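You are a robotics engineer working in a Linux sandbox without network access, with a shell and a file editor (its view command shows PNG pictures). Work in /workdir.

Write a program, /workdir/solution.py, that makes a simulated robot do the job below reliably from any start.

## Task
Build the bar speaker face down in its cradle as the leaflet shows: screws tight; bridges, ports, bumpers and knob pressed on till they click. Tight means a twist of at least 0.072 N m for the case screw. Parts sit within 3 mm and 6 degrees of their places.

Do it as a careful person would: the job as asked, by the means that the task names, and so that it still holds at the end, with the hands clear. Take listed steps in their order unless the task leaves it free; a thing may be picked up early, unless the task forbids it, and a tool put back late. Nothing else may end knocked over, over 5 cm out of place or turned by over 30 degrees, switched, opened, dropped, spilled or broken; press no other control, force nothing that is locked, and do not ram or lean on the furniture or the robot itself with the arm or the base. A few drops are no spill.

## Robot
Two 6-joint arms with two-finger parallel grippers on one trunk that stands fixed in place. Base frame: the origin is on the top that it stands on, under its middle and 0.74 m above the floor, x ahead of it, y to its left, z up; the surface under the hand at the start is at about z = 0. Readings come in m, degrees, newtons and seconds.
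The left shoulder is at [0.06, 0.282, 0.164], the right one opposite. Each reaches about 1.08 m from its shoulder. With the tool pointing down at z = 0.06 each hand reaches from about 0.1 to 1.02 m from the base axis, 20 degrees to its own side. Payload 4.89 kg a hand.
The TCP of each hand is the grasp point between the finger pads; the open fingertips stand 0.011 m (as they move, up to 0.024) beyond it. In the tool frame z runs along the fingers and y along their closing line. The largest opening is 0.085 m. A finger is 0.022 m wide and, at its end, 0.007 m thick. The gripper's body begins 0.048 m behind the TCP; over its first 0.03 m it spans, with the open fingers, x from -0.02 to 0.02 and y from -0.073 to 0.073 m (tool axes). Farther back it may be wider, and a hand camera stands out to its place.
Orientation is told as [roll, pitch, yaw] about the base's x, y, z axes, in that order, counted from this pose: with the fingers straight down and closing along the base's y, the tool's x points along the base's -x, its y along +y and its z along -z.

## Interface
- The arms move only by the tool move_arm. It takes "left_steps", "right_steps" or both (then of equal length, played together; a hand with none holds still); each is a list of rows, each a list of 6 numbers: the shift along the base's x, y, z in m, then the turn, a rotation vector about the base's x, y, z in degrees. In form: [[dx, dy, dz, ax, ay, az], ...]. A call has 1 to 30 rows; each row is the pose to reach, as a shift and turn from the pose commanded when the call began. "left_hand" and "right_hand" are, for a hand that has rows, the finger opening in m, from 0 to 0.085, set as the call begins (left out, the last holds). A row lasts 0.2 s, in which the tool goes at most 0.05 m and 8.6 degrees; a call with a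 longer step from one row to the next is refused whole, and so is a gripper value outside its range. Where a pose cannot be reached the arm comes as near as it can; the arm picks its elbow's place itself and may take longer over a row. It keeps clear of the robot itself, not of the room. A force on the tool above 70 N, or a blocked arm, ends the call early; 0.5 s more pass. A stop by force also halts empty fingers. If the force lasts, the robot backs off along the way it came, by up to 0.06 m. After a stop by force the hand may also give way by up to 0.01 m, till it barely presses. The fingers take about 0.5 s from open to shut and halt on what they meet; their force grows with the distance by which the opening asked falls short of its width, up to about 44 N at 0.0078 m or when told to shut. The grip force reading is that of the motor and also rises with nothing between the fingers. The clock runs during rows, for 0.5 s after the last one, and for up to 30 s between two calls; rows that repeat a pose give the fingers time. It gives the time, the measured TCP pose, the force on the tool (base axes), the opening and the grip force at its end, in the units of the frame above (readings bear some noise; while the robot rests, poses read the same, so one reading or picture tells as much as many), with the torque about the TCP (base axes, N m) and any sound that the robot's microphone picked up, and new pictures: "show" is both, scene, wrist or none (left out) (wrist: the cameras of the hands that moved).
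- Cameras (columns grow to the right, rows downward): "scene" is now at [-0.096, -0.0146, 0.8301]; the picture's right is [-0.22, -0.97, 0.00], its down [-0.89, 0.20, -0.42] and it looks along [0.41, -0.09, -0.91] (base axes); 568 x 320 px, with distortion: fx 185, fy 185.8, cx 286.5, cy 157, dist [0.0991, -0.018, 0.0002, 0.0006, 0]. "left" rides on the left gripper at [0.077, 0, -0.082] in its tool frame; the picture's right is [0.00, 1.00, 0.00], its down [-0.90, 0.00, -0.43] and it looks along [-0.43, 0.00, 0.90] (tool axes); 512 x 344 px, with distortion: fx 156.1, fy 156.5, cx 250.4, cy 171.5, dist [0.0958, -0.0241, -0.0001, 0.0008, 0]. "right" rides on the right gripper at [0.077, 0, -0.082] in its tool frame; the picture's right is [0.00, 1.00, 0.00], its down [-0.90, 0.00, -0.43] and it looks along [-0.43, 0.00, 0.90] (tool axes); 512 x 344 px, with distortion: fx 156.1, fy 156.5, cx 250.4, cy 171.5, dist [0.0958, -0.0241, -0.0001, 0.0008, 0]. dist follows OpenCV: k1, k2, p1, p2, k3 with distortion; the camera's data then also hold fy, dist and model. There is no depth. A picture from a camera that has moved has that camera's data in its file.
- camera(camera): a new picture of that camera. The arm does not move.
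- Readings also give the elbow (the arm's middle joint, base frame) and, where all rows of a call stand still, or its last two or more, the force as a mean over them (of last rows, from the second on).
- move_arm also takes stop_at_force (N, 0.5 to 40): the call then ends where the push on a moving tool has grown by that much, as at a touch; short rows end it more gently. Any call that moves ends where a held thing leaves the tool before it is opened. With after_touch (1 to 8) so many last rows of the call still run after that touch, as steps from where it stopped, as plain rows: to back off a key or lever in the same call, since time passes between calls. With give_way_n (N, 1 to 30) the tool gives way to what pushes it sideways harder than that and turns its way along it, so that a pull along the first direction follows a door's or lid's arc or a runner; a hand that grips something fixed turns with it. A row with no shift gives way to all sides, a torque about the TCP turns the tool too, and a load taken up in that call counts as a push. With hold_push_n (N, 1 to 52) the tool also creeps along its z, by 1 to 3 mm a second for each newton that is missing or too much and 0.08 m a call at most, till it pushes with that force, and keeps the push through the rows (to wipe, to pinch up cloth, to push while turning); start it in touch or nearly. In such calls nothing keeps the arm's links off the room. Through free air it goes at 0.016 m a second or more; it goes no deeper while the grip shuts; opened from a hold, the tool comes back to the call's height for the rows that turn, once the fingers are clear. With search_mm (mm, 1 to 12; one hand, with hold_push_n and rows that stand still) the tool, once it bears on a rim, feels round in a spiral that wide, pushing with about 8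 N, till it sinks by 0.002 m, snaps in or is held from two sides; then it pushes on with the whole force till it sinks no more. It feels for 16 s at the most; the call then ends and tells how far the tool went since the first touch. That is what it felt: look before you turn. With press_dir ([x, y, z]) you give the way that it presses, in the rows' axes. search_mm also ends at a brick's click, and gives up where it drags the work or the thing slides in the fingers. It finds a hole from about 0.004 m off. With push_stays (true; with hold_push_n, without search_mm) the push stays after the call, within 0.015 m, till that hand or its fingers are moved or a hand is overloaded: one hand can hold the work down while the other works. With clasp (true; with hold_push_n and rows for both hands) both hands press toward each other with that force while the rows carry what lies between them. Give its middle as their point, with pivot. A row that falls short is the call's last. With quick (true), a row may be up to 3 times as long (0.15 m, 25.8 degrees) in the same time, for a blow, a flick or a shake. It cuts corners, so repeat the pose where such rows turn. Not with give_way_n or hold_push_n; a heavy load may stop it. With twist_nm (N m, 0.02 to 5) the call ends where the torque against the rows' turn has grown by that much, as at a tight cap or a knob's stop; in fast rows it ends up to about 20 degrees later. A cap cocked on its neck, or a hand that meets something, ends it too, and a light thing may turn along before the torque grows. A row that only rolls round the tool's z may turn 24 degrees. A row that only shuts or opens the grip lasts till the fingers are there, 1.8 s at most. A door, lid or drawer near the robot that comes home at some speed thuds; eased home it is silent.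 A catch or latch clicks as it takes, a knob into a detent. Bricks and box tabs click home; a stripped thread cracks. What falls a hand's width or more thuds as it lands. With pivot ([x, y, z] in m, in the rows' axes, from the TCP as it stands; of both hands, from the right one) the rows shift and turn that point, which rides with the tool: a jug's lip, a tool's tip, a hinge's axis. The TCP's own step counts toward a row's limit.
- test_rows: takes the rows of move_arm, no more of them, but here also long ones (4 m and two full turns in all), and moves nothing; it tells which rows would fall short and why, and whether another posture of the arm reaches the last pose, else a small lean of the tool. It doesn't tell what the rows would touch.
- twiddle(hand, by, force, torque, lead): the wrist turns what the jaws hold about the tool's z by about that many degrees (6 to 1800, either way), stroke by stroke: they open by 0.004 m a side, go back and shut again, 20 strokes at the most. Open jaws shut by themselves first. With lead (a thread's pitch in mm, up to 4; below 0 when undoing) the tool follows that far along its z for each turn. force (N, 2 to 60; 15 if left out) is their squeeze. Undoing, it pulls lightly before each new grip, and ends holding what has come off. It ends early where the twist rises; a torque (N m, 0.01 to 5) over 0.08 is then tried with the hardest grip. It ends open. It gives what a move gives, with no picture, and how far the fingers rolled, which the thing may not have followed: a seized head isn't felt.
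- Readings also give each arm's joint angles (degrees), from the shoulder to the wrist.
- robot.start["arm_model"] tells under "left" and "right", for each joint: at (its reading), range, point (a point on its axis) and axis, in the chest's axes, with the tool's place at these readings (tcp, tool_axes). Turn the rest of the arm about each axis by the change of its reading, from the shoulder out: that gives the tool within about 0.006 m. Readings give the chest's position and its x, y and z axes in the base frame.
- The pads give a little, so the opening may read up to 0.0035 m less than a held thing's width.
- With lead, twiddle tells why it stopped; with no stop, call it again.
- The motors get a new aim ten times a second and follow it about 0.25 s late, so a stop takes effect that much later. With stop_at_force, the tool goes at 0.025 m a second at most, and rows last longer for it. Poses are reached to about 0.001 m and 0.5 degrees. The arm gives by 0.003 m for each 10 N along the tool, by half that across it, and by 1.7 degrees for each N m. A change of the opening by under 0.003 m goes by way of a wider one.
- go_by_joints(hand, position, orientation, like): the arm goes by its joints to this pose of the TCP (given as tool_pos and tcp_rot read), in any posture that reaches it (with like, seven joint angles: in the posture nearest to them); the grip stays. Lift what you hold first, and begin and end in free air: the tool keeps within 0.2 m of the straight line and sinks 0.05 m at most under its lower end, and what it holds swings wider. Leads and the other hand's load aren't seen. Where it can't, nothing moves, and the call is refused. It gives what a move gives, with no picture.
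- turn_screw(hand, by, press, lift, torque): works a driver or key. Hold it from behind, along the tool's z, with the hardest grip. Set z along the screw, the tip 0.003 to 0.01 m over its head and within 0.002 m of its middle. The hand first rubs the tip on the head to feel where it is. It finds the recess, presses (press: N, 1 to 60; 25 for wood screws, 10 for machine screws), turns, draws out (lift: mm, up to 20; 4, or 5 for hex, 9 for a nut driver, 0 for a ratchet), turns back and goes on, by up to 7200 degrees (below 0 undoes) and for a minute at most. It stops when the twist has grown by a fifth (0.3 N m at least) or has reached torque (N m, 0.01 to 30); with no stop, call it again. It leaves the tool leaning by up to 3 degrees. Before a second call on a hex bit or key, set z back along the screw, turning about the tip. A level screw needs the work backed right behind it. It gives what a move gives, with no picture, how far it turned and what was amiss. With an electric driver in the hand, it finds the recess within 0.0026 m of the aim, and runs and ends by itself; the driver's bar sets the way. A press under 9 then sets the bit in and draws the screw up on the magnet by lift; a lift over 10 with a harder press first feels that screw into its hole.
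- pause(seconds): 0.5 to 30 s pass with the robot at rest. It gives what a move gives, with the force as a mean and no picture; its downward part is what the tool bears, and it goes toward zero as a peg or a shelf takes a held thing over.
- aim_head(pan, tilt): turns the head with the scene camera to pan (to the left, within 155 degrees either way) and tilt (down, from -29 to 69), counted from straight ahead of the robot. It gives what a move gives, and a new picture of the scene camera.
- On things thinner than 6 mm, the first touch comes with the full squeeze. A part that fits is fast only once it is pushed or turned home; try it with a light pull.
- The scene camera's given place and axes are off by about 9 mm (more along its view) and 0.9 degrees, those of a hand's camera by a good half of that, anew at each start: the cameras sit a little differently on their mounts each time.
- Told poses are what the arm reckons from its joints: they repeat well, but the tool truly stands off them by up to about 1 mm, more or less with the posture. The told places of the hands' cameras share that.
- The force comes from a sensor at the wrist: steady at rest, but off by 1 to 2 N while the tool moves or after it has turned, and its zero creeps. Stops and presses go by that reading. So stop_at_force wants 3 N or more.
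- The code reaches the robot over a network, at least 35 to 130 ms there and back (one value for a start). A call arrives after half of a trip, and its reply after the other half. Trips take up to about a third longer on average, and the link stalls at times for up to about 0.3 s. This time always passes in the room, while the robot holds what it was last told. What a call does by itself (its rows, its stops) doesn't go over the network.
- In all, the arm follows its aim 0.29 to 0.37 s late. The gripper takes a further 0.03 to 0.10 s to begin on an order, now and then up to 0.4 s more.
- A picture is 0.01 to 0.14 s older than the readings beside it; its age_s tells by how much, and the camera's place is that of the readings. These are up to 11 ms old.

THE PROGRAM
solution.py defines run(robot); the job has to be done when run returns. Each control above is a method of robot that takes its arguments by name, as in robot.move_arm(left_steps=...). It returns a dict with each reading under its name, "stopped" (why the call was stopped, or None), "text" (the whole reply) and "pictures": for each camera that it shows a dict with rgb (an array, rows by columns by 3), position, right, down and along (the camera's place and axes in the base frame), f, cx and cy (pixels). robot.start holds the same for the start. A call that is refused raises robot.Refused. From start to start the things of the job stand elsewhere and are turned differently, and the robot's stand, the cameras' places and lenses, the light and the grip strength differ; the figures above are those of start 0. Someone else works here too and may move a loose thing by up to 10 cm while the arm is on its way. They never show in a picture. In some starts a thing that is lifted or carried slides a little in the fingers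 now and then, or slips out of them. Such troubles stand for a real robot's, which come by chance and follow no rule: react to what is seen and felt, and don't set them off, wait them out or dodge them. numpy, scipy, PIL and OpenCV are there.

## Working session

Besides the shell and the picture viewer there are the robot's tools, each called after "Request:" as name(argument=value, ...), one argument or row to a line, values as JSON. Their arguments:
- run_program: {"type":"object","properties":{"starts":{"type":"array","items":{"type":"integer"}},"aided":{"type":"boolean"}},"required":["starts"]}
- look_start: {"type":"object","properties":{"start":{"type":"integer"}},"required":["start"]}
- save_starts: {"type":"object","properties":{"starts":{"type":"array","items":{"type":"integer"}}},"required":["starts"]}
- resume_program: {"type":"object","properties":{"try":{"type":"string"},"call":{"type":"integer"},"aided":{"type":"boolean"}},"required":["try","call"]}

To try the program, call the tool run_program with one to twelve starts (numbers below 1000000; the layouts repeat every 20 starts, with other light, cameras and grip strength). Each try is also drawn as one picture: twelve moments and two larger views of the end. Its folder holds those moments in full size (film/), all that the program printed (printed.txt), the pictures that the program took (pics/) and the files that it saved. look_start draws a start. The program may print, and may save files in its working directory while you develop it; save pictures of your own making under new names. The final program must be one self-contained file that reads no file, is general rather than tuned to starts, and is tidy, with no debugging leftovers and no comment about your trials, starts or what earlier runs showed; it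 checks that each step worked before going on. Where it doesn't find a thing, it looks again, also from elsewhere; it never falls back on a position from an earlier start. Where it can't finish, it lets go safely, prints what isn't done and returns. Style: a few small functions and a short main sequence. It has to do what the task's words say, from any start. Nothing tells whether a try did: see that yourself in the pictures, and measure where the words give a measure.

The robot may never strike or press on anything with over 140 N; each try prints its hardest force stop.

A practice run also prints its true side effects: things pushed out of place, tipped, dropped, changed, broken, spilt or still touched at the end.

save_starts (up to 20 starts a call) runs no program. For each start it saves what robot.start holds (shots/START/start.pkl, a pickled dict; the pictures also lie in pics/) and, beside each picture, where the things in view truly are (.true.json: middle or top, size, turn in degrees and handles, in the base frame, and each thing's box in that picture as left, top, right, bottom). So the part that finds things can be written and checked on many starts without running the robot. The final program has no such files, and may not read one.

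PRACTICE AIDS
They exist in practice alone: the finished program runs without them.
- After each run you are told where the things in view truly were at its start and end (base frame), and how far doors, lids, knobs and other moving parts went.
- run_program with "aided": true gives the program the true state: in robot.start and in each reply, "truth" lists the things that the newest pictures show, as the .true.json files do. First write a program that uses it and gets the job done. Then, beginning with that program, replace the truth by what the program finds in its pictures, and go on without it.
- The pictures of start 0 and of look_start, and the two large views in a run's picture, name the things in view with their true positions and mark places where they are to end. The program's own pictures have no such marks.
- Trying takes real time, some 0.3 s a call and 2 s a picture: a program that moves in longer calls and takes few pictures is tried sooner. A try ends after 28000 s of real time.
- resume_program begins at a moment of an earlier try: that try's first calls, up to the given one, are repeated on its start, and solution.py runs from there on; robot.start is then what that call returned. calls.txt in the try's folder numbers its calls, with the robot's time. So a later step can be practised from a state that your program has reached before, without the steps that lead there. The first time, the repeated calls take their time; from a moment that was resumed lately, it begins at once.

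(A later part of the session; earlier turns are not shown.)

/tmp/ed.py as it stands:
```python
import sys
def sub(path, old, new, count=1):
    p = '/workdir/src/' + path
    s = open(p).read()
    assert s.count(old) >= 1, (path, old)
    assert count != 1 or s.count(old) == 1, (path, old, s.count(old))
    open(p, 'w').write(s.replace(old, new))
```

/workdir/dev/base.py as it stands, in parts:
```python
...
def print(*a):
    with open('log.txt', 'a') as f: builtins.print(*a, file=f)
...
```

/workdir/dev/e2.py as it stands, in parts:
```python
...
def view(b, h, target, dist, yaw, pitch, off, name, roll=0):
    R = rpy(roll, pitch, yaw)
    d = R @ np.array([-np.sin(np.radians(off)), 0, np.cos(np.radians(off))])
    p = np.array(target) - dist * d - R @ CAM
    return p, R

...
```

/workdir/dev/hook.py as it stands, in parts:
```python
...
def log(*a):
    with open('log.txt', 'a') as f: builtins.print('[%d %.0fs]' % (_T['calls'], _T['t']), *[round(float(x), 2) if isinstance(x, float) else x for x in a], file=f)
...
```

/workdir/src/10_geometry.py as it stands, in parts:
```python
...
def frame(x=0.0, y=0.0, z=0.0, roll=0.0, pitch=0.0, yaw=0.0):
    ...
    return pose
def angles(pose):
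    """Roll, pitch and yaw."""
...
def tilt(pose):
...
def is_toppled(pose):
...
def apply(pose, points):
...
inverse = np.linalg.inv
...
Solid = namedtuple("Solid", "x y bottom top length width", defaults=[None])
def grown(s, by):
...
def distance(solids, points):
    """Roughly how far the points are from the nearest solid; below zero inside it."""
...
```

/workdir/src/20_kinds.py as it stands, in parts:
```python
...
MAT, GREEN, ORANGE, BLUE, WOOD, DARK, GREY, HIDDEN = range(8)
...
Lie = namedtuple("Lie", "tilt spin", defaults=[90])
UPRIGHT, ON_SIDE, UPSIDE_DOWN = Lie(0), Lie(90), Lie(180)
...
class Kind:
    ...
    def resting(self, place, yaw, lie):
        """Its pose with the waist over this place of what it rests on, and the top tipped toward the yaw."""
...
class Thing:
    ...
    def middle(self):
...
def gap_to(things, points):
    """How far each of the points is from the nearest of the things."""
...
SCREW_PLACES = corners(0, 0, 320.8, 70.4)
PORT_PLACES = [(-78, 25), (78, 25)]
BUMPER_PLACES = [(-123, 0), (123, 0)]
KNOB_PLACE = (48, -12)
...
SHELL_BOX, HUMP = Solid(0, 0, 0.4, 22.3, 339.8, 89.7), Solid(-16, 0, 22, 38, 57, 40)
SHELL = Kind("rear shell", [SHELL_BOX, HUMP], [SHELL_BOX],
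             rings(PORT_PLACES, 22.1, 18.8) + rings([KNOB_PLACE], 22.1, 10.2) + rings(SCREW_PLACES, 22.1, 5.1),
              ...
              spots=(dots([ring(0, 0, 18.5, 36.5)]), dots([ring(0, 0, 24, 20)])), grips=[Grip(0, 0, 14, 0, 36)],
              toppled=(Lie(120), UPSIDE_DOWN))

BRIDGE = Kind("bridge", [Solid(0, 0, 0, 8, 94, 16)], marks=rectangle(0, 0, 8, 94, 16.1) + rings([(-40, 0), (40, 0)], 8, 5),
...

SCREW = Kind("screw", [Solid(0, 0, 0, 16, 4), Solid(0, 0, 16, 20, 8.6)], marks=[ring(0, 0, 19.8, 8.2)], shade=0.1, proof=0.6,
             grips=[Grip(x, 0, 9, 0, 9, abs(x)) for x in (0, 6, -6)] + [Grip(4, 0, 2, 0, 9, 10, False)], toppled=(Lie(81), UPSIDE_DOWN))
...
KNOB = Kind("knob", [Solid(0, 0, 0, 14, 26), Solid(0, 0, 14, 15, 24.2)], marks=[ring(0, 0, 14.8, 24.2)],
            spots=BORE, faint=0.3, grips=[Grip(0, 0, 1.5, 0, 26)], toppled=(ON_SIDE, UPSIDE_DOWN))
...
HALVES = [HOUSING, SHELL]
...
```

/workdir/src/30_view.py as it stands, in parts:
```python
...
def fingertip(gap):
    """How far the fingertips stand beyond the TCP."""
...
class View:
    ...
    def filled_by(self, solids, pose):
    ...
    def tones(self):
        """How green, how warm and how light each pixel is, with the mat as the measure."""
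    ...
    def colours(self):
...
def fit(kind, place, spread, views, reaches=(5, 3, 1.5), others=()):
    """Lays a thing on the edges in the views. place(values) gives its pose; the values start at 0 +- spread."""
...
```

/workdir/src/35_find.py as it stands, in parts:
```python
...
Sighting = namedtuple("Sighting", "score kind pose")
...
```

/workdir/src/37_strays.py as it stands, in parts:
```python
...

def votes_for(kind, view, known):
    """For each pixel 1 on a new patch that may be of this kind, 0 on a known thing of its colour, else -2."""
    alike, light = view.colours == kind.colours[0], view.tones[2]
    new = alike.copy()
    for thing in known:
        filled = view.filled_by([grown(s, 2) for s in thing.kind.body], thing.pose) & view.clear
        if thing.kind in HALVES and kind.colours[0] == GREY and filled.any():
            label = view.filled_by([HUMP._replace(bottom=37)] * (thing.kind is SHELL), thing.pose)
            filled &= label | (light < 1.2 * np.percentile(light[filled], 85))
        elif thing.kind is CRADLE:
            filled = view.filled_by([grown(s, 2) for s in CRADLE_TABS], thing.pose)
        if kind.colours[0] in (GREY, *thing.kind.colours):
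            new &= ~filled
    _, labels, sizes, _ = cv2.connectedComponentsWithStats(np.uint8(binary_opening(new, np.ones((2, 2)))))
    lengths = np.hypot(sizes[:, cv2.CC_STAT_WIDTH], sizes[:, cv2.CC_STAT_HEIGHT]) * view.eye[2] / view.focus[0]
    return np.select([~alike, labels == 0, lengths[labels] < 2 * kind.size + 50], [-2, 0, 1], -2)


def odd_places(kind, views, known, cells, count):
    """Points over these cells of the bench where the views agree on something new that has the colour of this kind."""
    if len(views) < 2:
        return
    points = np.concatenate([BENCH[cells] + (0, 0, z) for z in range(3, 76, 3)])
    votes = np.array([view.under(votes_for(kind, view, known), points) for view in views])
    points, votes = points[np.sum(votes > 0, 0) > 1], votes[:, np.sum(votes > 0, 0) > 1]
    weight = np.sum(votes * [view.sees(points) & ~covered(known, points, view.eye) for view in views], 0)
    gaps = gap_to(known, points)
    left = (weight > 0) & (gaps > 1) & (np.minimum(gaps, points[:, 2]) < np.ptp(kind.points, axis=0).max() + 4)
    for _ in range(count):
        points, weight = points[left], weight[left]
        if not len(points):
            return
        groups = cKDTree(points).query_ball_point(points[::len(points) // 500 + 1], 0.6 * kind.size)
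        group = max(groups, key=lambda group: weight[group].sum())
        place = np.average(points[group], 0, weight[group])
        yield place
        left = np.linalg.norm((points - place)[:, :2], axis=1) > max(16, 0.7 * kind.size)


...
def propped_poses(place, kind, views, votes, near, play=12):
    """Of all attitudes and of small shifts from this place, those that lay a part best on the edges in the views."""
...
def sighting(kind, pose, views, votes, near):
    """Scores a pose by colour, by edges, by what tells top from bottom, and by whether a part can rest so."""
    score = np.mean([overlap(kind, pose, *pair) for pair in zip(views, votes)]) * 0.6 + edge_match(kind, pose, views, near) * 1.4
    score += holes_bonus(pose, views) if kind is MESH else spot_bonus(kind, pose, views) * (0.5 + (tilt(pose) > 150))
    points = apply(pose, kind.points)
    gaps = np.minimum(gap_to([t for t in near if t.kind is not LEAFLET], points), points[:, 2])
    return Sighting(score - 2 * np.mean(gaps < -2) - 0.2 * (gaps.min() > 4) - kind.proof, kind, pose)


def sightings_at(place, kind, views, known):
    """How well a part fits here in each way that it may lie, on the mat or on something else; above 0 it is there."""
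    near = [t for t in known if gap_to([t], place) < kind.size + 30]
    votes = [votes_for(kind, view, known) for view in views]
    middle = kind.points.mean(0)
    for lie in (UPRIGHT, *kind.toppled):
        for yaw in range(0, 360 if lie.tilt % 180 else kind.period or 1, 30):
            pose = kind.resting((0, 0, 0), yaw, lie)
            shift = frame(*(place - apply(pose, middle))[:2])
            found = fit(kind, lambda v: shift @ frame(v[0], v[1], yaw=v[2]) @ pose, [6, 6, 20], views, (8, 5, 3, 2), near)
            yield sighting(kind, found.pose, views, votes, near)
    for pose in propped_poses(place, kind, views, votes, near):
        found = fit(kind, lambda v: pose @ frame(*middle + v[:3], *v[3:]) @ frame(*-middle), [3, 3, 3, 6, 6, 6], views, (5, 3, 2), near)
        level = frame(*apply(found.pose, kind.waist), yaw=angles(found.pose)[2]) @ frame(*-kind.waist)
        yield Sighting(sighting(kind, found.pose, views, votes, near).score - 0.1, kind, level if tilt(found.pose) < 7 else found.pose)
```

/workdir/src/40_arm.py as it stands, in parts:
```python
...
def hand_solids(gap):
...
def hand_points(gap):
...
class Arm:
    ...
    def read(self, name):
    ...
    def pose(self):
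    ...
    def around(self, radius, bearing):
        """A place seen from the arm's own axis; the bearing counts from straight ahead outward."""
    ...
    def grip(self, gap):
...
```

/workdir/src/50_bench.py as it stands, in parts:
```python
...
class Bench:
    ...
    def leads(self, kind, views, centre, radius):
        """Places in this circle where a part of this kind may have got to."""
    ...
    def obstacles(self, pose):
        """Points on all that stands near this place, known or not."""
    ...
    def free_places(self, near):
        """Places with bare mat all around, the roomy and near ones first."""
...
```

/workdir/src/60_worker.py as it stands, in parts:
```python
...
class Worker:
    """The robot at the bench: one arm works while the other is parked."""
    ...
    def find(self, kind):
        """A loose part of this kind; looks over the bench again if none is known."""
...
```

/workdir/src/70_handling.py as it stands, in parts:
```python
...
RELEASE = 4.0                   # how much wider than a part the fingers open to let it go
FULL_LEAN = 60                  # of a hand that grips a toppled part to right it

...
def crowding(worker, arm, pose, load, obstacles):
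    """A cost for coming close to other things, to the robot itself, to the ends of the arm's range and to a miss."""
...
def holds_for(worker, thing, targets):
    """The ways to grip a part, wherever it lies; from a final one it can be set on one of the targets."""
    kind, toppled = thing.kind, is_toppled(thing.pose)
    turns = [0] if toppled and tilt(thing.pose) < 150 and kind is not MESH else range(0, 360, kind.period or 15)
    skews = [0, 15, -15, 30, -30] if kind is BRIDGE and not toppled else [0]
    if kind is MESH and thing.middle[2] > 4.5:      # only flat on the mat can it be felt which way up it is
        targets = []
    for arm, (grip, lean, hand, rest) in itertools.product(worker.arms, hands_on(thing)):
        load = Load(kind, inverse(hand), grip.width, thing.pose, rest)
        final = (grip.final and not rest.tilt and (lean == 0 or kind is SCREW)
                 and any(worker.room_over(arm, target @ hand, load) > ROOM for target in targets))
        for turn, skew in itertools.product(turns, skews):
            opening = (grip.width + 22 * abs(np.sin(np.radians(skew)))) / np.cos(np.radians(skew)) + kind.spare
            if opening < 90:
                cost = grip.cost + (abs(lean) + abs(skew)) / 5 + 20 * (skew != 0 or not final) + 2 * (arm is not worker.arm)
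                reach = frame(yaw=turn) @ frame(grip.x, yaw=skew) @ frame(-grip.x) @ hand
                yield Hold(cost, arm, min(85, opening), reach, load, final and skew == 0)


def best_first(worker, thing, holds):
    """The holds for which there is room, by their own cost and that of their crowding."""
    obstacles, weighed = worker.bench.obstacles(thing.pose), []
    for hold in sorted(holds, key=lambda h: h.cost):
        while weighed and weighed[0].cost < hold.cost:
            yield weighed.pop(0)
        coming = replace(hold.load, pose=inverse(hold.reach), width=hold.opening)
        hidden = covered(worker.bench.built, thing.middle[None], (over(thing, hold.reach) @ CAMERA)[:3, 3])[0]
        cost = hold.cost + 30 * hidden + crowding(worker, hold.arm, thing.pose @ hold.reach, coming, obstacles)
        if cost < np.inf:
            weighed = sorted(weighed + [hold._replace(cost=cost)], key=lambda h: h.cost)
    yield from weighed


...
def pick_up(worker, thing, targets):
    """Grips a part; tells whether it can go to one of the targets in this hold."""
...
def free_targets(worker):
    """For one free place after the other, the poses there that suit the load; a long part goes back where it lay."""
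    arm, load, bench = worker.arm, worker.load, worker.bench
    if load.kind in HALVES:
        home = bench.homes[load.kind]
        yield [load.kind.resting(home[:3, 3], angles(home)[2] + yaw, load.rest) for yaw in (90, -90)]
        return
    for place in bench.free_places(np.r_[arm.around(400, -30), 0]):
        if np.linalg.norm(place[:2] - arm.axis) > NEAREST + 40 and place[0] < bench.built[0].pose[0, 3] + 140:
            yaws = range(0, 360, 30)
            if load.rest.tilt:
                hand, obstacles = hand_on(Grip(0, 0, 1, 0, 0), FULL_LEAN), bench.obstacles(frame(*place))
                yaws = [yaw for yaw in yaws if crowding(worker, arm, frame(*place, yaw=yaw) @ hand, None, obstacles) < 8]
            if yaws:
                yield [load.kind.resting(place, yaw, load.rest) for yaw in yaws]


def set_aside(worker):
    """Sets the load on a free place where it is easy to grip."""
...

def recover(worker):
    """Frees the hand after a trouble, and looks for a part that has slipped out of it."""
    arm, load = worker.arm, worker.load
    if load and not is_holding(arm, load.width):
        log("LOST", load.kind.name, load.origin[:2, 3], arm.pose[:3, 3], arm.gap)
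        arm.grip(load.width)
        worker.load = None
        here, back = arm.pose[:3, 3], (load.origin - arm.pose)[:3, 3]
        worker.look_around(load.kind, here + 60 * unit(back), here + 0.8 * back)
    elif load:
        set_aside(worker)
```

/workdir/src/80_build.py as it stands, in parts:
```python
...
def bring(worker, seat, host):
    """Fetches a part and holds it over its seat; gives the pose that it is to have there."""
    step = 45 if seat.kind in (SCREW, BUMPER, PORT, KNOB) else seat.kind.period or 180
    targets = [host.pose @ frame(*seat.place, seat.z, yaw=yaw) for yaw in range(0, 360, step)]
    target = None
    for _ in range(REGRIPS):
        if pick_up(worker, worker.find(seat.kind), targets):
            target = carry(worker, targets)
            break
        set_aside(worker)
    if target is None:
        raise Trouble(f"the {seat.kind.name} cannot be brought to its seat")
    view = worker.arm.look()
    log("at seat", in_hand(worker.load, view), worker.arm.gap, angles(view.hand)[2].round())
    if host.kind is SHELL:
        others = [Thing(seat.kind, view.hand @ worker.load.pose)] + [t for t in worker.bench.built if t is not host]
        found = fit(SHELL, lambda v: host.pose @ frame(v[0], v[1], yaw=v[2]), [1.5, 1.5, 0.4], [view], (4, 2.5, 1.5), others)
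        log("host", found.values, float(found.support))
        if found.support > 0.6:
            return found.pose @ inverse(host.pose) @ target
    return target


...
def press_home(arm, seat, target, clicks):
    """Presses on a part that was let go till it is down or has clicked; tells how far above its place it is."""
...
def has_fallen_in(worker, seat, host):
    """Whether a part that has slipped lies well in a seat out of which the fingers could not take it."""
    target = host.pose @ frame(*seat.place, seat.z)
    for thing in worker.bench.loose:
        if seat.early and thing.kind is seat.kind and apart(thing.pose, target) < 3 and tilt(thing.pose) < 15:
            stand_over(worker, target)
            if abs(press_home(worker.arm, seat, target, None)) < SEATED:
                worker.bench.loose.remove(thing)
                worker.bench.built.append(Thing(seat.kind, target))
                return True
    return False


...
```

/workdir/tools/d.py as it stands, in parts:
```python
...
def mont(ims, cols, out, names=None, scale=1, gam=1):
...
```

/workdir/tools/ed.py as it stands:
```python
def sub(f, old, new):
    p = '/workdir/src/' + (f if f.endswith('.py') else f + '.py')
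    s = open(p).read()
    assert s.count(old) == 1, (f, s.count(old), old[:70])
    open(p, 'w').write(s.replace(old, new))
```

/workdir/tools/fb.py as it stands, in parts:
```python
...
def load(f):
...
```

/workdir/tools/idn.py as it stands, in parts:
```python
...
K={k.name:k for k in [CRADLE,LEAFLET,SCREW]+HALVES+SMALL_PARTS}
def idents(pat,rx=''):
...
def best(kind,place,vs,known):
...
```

View /workdir/v/a.png

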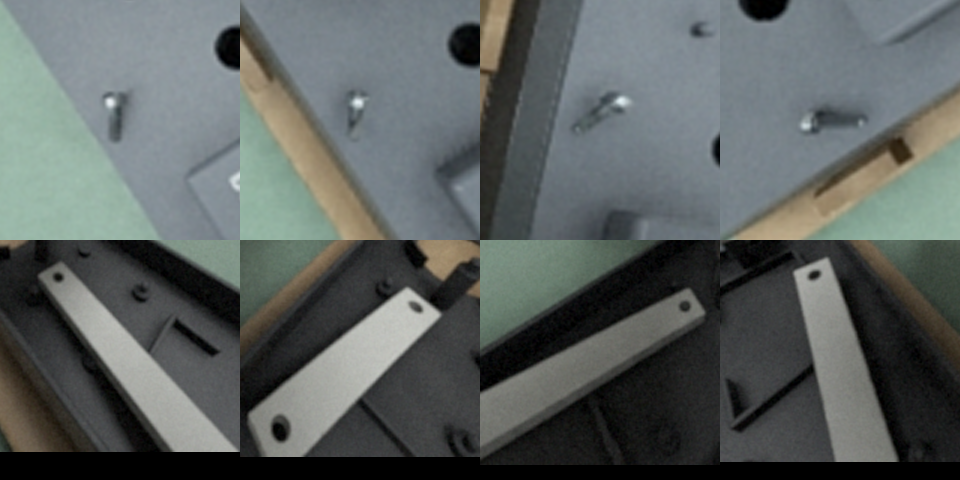

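```bash
cd /workdir/tools && cat > p.py <<'E'
from ed import *
sub('20_kinds', '''              toppled=(Lie(120), UPSIDE_DOWN))
''','''              toppled=(Lie(120), UPSIDE_DOWN), roll=126)
''')
sub('20_kinds', '''SHELL = Kind(''','''SHELL_FITTINGS = [Solid(x, y, 21, top, size) for places, top, size in (
    (PORT_PLACES, 22, 19), (SCREW_PLACES, 22, 5), (BUMPER_PLACES, 27, 5), ([KNOB_PLACE], 22, 10)) for x, y in places]
SHELL = Kind(''')
sub('70_handling', '''            if yaws:
                yield [load.kind.resting(place, yaw, load.rest) for yaw in yaws]
''','''            if yaws:
                yield [load.kind.resting(place + (0, 0, lift), yaw, load.rest) for yaw in yaws]
''')
sub('70_handling', '''    for place in bench.free_places(np.r_[arm.around(400, -30), 0]):
''','''    lift = max(0, -apply(load.kind.resting((0, 0, 0), 0, load.rest) @ inverse(load.pose), hand_points(round(load.width)))[:, 2].min())
    for place in bench.free_places(np.r_[arm.around(400, -30), 0]):
''')
sub('37_strays', '''        found = fit(kind, lambda v: pose @ frame(*middle + v[:3], *v[3:]) @ frame(*-middle), [3, 3, 3, 6, 6, 6], views, (5, 3, 2), near)
        level = frame(*apply(found.pose, kind.waist), yaw=angles(found.pose)[2]) @ frame(*-kind.waist)
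        yield Sighting(sighting(kind, found.pose, views, votes, near).score - 0.1, kind, level if tilt(found.pose) < 7 else found.pose)
''','''        level = frame(*apply(pose, kind.waist), yaw=angles(pose)[2]) @ frame(*-kind.waist)
        for start, tip, doubt in [(pose, 6, 0.12)] + [(level, 0.01, 0.02)] * (not is_toppled(pose)):
            found = fit(kind, lambda v: start @ frame(*middle + v[:3], *v[3:]) @ frame(*-middle), [3, 3, 3, tip, tip, 6],
                        views, (5, 3, 2), near)
            yield Sighting(sighting(kind, found.pose, views, votes, near).score - doubt, kind, found.pose)
''')
sub('37_strays','range(3, 76, 3)','range(3, 94, 3)')
sub('37_strays','0.2 * (gaps.min() > 4)','0.5 * (gaps.min() > 4)')
sub('37_strays', '''def votes_for(kind, view, known):''','''def marks_on_shell(pose, view):
    """The pixels that stand out from the even top of the rear shell, other than its own holes, pegs and hump."""
    light = view.tones[2]
    usual = cv2.medianBlur(np.uint8(np.clip(150 * light, 1, 255)), 31) / 150
    top = view.filled_by([grown(SHELL_BOX, -3)._replace(bottom=22, top=22.3)], pose)
    own = view.filled_by([grown(s, 2.5) for s in SHELL_FITTINGS + [HUMP]], pose)
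    return top & ~own & (abs(np.log(light / usual + 1e-3)) > 0.12)


def votes_for(kind, view, known):''')
sub('37_strays', '''            label = view.filled_by([HUMP._replace(bottom=37)] * (thing.kind is SHELL), thing.pose)
            filled &= label | (light < 1.2 * np.percentile(light[filled], 85))
''','''            lighter = binary_opening(light > 1.2 * np.percentile(light[filled], 85), np.ones([kind.size // 8 + 1] * 2))
            filled &= ~(marks_on_shell(thing.pose, view) if (kind, thing.kind) == (SCREW, SHELL) else lighter)
''')
sub('37_strays','''np.ones([kind.size // 8 + 1] * 2))''','''np.ones((4, 4) if kind is KNOB else (1, 1)))''')
sub('37_strays','''            lighter = binary_opening(light > 1.2 * np.percentile(light[filled], 85), np.ones((4, 4) if kind is KNOB else (1, 1)))
''','''            lighter = light > 1.2 * np.percentile(light[filled], 85)
''')
sub('70_handling', '''        for turn, skew in itertools.product(turns, skews):
            opening = (grip.width + 22 * abs(np.sin(np.radians(skew)))) / np.cos(np.radians(skew)) + kind.spare
            if opening < 90:
                cost = grip.cost + (abs(lean) + abs(skew)) / 5 + 20 * (skew != 0 or not final) + 2 * (arm is not worker.arm)
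''','''        for turn, skew, spare in itertools.product(turns, skews, (kind.spare, LEAST_SPARE)):
            opening = (grip.width + 22 * abs(np.sin(np.radians(skew)))) / np.cos(np.radians(skew)) + spare
            if opening < 90:
                cost = grip.cost + (abs(lean) + abs(skew)) / 5 + 20 * (skew != 0 or not final)
                cost += 2 * (arm is not worker.arm) + 1.5 * (kind.spare - spare)
''')
sub('70_handling', '''FULL_LEAN = 60 ''','''LEAST_SPARE = 5.0               # and to come for it where there is little room
FULL_LEAN = 60 ''')
sub('70_handling', '''    obstacles, weighed = worker.bench.obstacles(thing.pose), []
''','''    obstacles, weighed = worker.bench.obstacles(thing.pose), []
    foreign = obstacles[gap_to([thing], obstacles) > 0.5]
''')
sub('70_handling', '''        cost = hold.cost + 30 * hidden + crowding(worker, hold.arm, thing.pose @ hold.reach, coming, obstacles)
''','''        jaws = [Solid(0, 0, -fingertip(hold.load.width), 0, 22, hold.opening)]
        caught = np.any(distance(jaws, apply(inverse(pose), foreign)) < 0)
        cost = hold.cost + 30 * hidden + 50 * caught + crowding(worker, hold.arm, pose, coming, obstacles)
''')
sub('70_handling', '''        coming = replace(hold.load, pose=inverse(hold.reach), width=hold.opening)
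''','''        pose, coming = thing.pose @ hold.reach, replace(hold.load, pose=inverse(hold.reach), width=hold.opening)
''')
sub('80_build','''press_home(worker.arm, seat, target, None)''','''press_home(worker.arm, seat, target, worker.arm.clicks)''')
sub('80_build','''        if pick_up(worker, worker.find(seat.kind), targets):
''','''        thing = worker.find(seat.kind)
        clear_around(worker, thing)
        if pick_up(worker, thing, targets):
''')
sub('70_handling','''def recover(worker):''','''def clear_around(worker, thing):
    """Takes a close neighbour away from a part on which a grip has failed."""
    points = apply(thing.pose, thing.kind.points)
    close = [t for t in worker.bench.loose if t is not thing and t.sure and t.kind not in HALVES and gap_to([t], points).min() < 20]
    if close and any(gap_to([thing], miss[:3, 3]) < 30 for miss in worker.misses):
        pick_up(worker, min(close, key=lambda t: sum(gap_to([t], miss[:3, 3]) < 30 for miss in worker.misses)), [])
        set_aside(worker)


def recover(worker):''')
sub('70_handling','''    if close and any(gap_to([thing], miss[:3, 3]) < 30 for miss in worker.misses):
        pick_up(worker, min(close, key=lambda t: sum(gap_to([t], miss[:3, 3]) < 30 for miss in worker.misses)), [])
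''','''    if close and any(gap_to([thing], miss[:3, 3]) < 30 for miss in worker.misses):
        pick_up(worker, close[len(worker.misses) % len(close)], [])
''')
E
python p.py; cat > t21.py <<'E'
"""t21.py run_start call : identification and the best holds at an identify call"""
from idn import *
def state(run, call):
    class R: start = {}
    w = Worker(R); b = w.bench
    f = max((f for f in glob.glob('/workdir/runs/%s/state_*.pk' % run) if int(f.split('_')[-1][:-3]) <= call), key=lambda f: int(f.split('_')[-1][:-3]))
    d = pickle.load(open(f, 'rb')); up = lambda ts: [Thing(K[n], p) for n, p in ts]
    b.built, b.loose, b.tall, b.wall = up(d['built']), up(d['loose']), up(d['tall']), d['wall']
    b.on_mat, b.bare = (np.unpackbits(d[k])[:b.bare.size].reshape(b.bare.shape) > 0 for k in ('on_mat', 'bare'))
    w.arm = w.arms[0]; return w
if __name__ == '__main__':
  for arg in sys.argv[1:]:
    run, call = arg.split(':')
    for name, kind, place, vs, known, t in idents(run, ':%s[a-z]' % call):
        w = state(run, int(call)); b = w.bench; s = best(kind, place, vs, known)[0][0]; th = Thing(kind, s.pose)
        b.loose = [th] + known[1 + len(b.built):]
        print(name, kind.name, '%.2f' % s.score, th.middle.round(1), 'tilt %.0f' % tilt(s.pose), t and (t['centre'], t['tilt']))
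        t0 = time.time()
        for h in itertools.islice(best_first(w, th, holds_for(w, th, [])), 2 * (s.score > 0)):
            p = th.pose @ h.reach
            print('   ', h.arm.side, '%.0f' % h.cost, angles(p).round(), 'open %.0f' % h.opening, 'clear %.1f' % distance(hand_solids(h.opening), apply(inverse(p), b.obstacles(th.pose))).min(), '%.0fs' % (time.time() - t0))
E
ls ../runs/040_start191/ident_* | sed 's/.*_//' | sort -n | head -3 | paste -sd' '; python t21.py 040_start183:285 040_start183:634 040_start182:477 040_start191:1033 040_start191:1[0-9][0-9] 038_start171:743
```

```text
119.pk 131.pk 145.pk
183:285 mesh disc 0.70 [199.3 163.8   4.2] tilt 0 ([0.199, 0.164, 0.003], 0)
    left 101 [  -0.  -18. -142.] open 69 clear -6.1 2s
    left 102 [ 0. 20. 38.] open 69 clear -6.6 2s
183:634 bridge 0.20 [306.2   6.9  26.7] tilt 6 ([0.306, 0.007, 0.026], 174)
    right 39 [  -0.    6. -101.] open 30 clear 2.3 1s
    right 40 [  -0.   26. -101.] open 30 clear 2.3 2s
182:477 screw 0.10 [ 210.  -345.6    4.8] tilt 81 ([0.215, -0.341, 0.003], 81)
    left 143 [   0.  -18. -136.] open 23 clear -3.5 1s
    left 149 [   0.  -18. -136.] open 23 clear -3.2 1s
191:1033 screw -0.03 [ 316.3 -396.7   30.3] tilt 0 NoneTraceback (most recent call last):
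  File "/workdir/tools/t21.py", line 15, in <module>
    w = state(run, int(call)); b = w.bench; s = best(kind, place, vs, known)[0][0]; th = Thing(kind, s.pose)
                   ~~~^^^^^^
ValueError: invalid literal for int() with base 10: '1[0-9][0-9]'
```

```bash
cd /workdir/tools && cat > p.py <<'E'
from ed import *
sub('37_strays','0.5 * (gaps.min() > 4)','(gaps.min() > 5)')
sub('37_strays', '''            yield Sighting(sighting(kind, found.pose, views, votes, near).score - doubt, kind, found.pose)
''','''            if start is pose or found.pose[2, 3] > 2:
                yield Sighting(sighting(kind, found.pose, views, votes, near).score - doubt, kind, found.pose)
''')
E
python p.py; cat > t22.py <<'E'
"""t22.py run_start kind from to x y : the leads that the views between two calls give"""
from t21 import *
run, kind, a, b_, x, y = sys.argv[1:7]
w = state(run, int(a)); b = w.bench; kind = next(k for n, k in K.items() if kind in n)
vs = [load(f) for f in sorted(glob.glob('/workdir/runs/%s/v*.pkl' % run)) if int(a) <= int(f[-8:-4]) <= int(b_)]
ls = b.leads(kind, vs, np.array([float(x), float(y), 0]), 220); print(len(vs), [p.round().tolist() for p in ls])
if ls: s = best(kind, ls[0], vs, b.known)[0][0]; print('%.2f' % s.score, Thing(kind, s.pose).middle, tilt(s.pose))
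mont([(votes_for(kind, v, b.known) + 2) * 60 + v.rgb.mean(-1) * 0.3 for v in vs[:4]], 2, 'a')
E
python t22.py 040_start191 screw 858 871 254 102; python t22.py 040_start180 knob 2252 2265 290 -70; python t21.py 040_start191:145 038_start171:743 038_start171:774
```

```text
4 []
4 [[292.0, -76.0, 75.0], [298.0, -45.0, 88.0]]
0.44 [299.91 -45.41  80.18] 0.00010826105694212957Traceback (most recent call last):
  File "/workdir/tools/t21.py", line 15, in <module>
    w = state(run, int(call)); b = w.bench; s = best(kind, place, vs, known)[0][0]; th = Thing(kind, s.pose)
  File "/workdir/tools/t21.py", line 6, in state
    f = max((f for f in glob.glob('/workdir/runs/%s/state_*.pk' % run) if int(f.split('_')[-1][:-3]) <= call), key=lambda f: int(f.split('_')[-1][:-3]))
ValueError: max() iterable argument is empty
```

```bash
cd /workdir/tools && sed -i 's/<= call), key/<= max(call, 160)), key/' t21.py; python t21.py 040_start191:145 038_start171:743 038_start171:774;  python t22.py 040_start191 screw 858 871 254 102
```

```text
191:145 screw -0.40 [224.5 203.6   2.9] tilt 133 None
171:743 screw 0.30 [ 295.9 -173.6   22.2] tilt 0 ([0.296, -0.174, 0.014], 0)
    right 36 [ 0.  0. 95.] open 23 clear 1.5 5s
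    right 38 [ 0. 20. 95.] open 23 clear 2.6 6s
171:774 screw 0.25 [ 295.8 -173.9   22.5] tilt 0 ([0.296, -0.174, 0.014], 0)
    right 35 [-0.  0. 95.] open 23 clear 1.8 4s
    right 36 [  0.  -0. -85.] open 23 clear 1.8 5s
4 []
```

View /workdir/v/a.png

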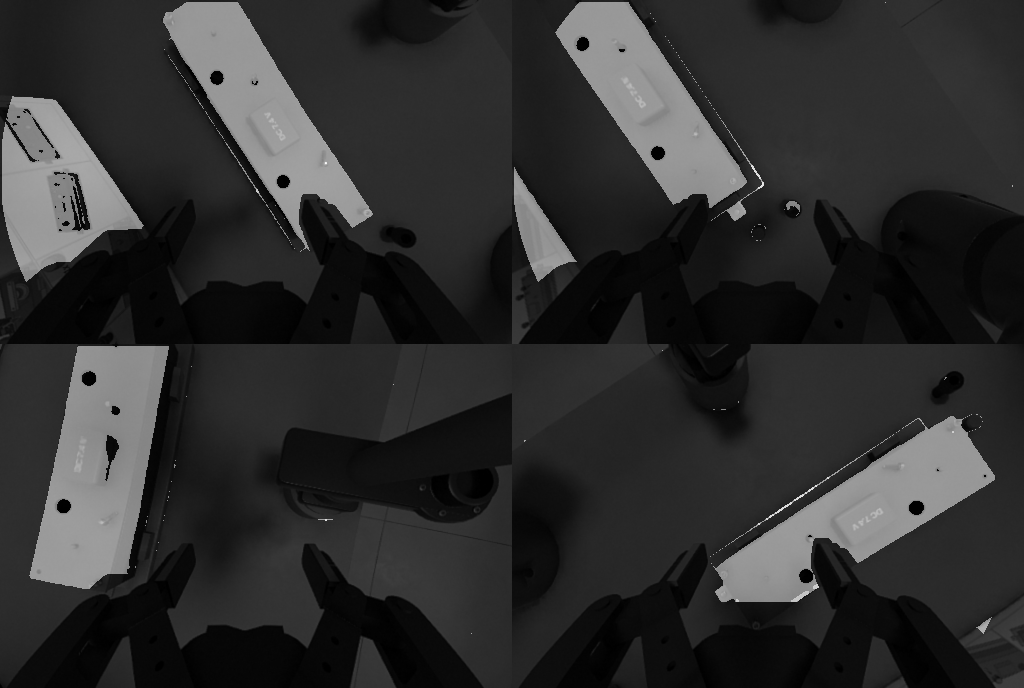

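```bash
cd /workdir/tools && cat > p.py <<'E'
from ed import *
sub('37_strays','''            lighter = light > 1.2 * np.percentile(light[filled], 85)
            filled &= ~(marks_on_shell(thing.pose, view) if (kind, thing.kind) == (SCREW, SHELL) else lighter)
''','''            filled &= light < 1.2 * np.percentile(light[filled], 85)
''')
sub('37_strays','''        if thing.kind in HALVES and kind.colours[0] == GREY and filled.any():
''','''        if thing.kind is SHELL and kind is SCREW:
            marks = marks_on_shell(thing.pose, view)
        elif thing.kind in HALVES and kind.colours[0] == GREY and filled.any():
''')
sub('37_strays','''    new = alike.copy()
''','''    new, marks = alike.copy(), False
''')
sub('37_strays','''binary_opening(new, np.ones''','''binary_opening(new | marks, np.ones''')
sub('37_strays','''np.select([~alike, labels''','''np.select([~(alike | marks), labels''')
sub('20_kinds','(SCREW_PLACES, 22, 5)','(SCREW_PLACES, 27, 9)')
E
python p.py; python t22.py 040_start191 screw 858 871 254 102; grep -h 'identify screw' ../runs/040_start191/log.txt | head -4 | cut -c1-100; python t21.py 040_start191:$(grep -h 'identify screw' ../runs/040_start191/log.txt | sed -n 4p | cut -c2-4)
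```

```text
4 [[257.0, 100.0, 63.0], [276.0, -24.0, 72.0]]
-0.07 [256.02  95.27  59.79] 160.67648688155202
[119 168s] identify screw  [228. -72.  15.] 4 score -0.50 [226.7 -76.9   8.9] tilt 112
[131 187s] identify screw  [ 228. -124.   16.] 4 score -0.32 [ 225.8 -121.2   11.4] tilt 110
[145 208s] identify screw  [228. 194.  15.] 4 score -0.38 [224.5 203.6   2.9] tilt 133
[158 227s] identify screw  [ 296. -168.   18.] 4 score 0.22 [ 295.3 -174.4   24.3] tilt 18
191:158 screw 0.27 [ 295.9 -174.4   23.6] tilt 0 ([0.296, -0.174, 0.014], 0)
    right 36 [ 0.  0. 99.] open 23 clear 1.3 4s
    right 37 [-0.  0. 84.] open 23 clear 1.2 4s
```

```bash
cd /workdir/tools && python - <<'E'
s=open('/workdir/src/37_strays.py').read()
a=s.index('def sightings_at')
s=s[:a]+'''def floors_under(place, near):
    """The heights of the mat and of the level tops of things around this place."""
    tops = [(t, s, t.pose[2, 3] + s.top) for t in near if tilt(t.pose) < 1 for s in t.kind.body]
    return {0, *(round(z, 1) for t, s, z in tops
                 if 0 < place[2] - z < 30 and distance([s], apply(inverse(t.pose), (*place[:2], z))) < 5)}


def sightings_at(place, kind, views, known):
    """How well a part fits here in each way that it may lie, on something level or propped; above 0 it is there."""
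    near = [t for t in known if gap_to([t], place) < kind.size + 30]
    votes = [votes_for(kind, view, known) for view in views]
    middle = kind.points.mean(0)
    for floor, lie in itertools.product(floors_under(place, near), (UPRIGHT, *kind.toppled)):
        for yaw in range(0, 360 if lie.tilt % 180 else kind.period or 1, 30):
            pose = kind.resting((0, 0, floor), yaw, lie)
            shift = frame(*(place - apply(pose, middle))[:2])
            found = fit(kind, lambda v: shift @ frame(v[0], v[1], yaw=v[2]) @ pose, [6, 6, 20], views, (8, 5, 3, 2), near)
            yield sighting(kind, found.pose, views, votes, near)
    for pose in propped_poses(place, kind, views, votes, near):
        found = fit(kind, lambda v: pose @ frame(*middle + v[:3], *v[3:]) @ frame(*-middle), [3, 3, 3, 6, 6, 6], views, (5, 3, 2), near)
        yield Sighting(sighting(kind, found.pose, views, votes, near).score - (0.3 if kind is SCREW else 0.1), kind, found.pose)
'''
open('/workdir/src/37_strays.py','w').write(s)
E
python t22.py 040_start191 screw 858 871 254 102; python t21.py 040_start191:158 038_start171:743 | grep -v open; (timeout 500 python t17.py '0[34]*' screw 0 2 > /tmp/a0.txt 2>&1 & timeout 500 python t17.py '0[34]*' screw 1 2 > /tmp/a1.txt 2>&1; wait; cat /tmp/a0.txt /tmp/a1.txt | sort | cut -c1-90 | awk '$1!="no" || $5>-0.25' | awk '$1!="ok" || $7<0.2'; cat /tmp/a[01].txt | cut -d' ' -f1 | sort | uniq -c)
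```

```text
4 [[257.0, 100.0, 63.0], [276.0, -24.0, 72.0]]
0.04 [260.94 104.44  62.49] 81.0
191:158 screw 0.44 [ 296.3 -174.    22. ] tilt 0 ([0.296, -0.174, 0.014], 0)
171:743 screw -0.02 [ 295.9 -173.5   22.1] tilt 3 ([0.296, -0.174, 0.014], 0)
BAD 034 151:1049 screw 14 0 0.04 (-0.24) e1 t2 9s
BAD 034 151:1209 screw 14 0 -0.09 (-0.24) e1 t6 8s
BAD 034 151:804 screw 14 0 -0.09 (-0.23) e2 t12 10s
BAD 038 171:743 screw 14 0 -0.02 (-0.23) e1 t3 9s
BAD 040 182:517 screw 3 81 0.04 (-0.31) e1 t0 5s
no 034 151:710 screw -0.23
no 034 151:725 screw -0.11
no 034 151:740 screw -0.18
no 040 191:1033 screw -0.24
no 040 191:1299 screw -0.24
ok 038 174:858 screw 10 0 0.18 (-0.01) e1 t0 4s
ok 040 182:477 screw 3 81 0.10 (-0.14) e1 t0 4s
ok 040 182:545 screw 3 81 0.12 (-0.11) e1 t0 4s
ok 040 182:588 screw 10 0 0.13 (-0.02) e0 t0 6s
      5 BAD
     35 no
     19 ok
```

```bash
cd /workdir/tools && python - <<'E'
s=open('/workdir/src/37_strays.py').read()
a=s.index('    middle = kind.points.mean(0)\n    for floor, lie')
s=s[:a]+'''    middle, floors = kind.points.mean(0), floors_under(place, near)
    guesses = [(place, yaw, lie) for lie in (UPRIGHT, *kind.toppled)
               for yaw in range(0, 360 if lie.tilt % 180 else kind.period or 1, 30)]
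    for pose in propped_poses(place, kind, views, votes, near):
        found = fit(kind, lambda v: pose @ frame(*middle + v[:3], *v[3:]) @ frame(*-middle), [3, 3, 3, 6, 6, 6], views, (5, 3, 2), near)
        yield Sighting(sighting(kind, found.pose, views, votes, near).score - (0.3 if kind is SCREW else 0.1), kind, found.pose)
        if not is_toppled(found.pose):
            guesses.append((apply(found.pose, kind.waist if kind is SCREW else middle), angles(found.pose)[2] - UPRIGHT.spin, UPRIGHT))
    for floor, (spot, yaw, lie) in itertools.product(floors, guesses):
        pose = kind.resting((0, 0, floor), yaw, lie)
        shift = frame(*(spot - apply(pose, middle))[:2])
        found = fit(kind, lambda v: shift @ frame(v[0], v[1], yaw=v[2]) @ pose, [6, 6, 20], views, (8, 5, 3, 2), near)
        yield sighting(kind, found.pose, views, votes, near)
'''
s=s.replace('kind.waist if kind is SCREW else middle','middle')
open('/workdir/src/37_strays.py','w').write(s)
E
sed -i 's/shade=0.1, proof=0.6,/shade=0.1, proof=0.55,/' ../src/20_kinds.py
(timeout 550 python t17.py '0[34]*' screw 0 2 > /tmp/a0.txt 2>&1 & timeout 550 python t17.py '0[34]*' screw 1 2 > /tmp/a1.txt 2>&1; wait; cat /tmp/a0.txt /tmp/a1.txt | sort | cut -c1-90 | awk '$1!="no" || $5>-0.2' | awk '$1!="ok" || $7<0.2'; cat /tmp/a[01].txt | cut -d' ' -f1 | sort | uniq -c)
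```

```text
BAD 040 182:517 screw 3 81 0.09 (-0.26) e1 t0 5s
FALSE 034 151:725 screw -0.06
no 034 151:710 screw -0.18
no 034 151:740 screw -0.13
no 040 191:1033 screw -0.19
no 040 191:1299 screw -0.19
ok 040 182:477 screw 3 81 0.15 (-0.09) e1 t0 4s
ok 040 182:545 screw 3 81 0.17 (-0.06) e1 t0 4s
      1 BAD
      1 FALSE
     34 no
     23 ok
```

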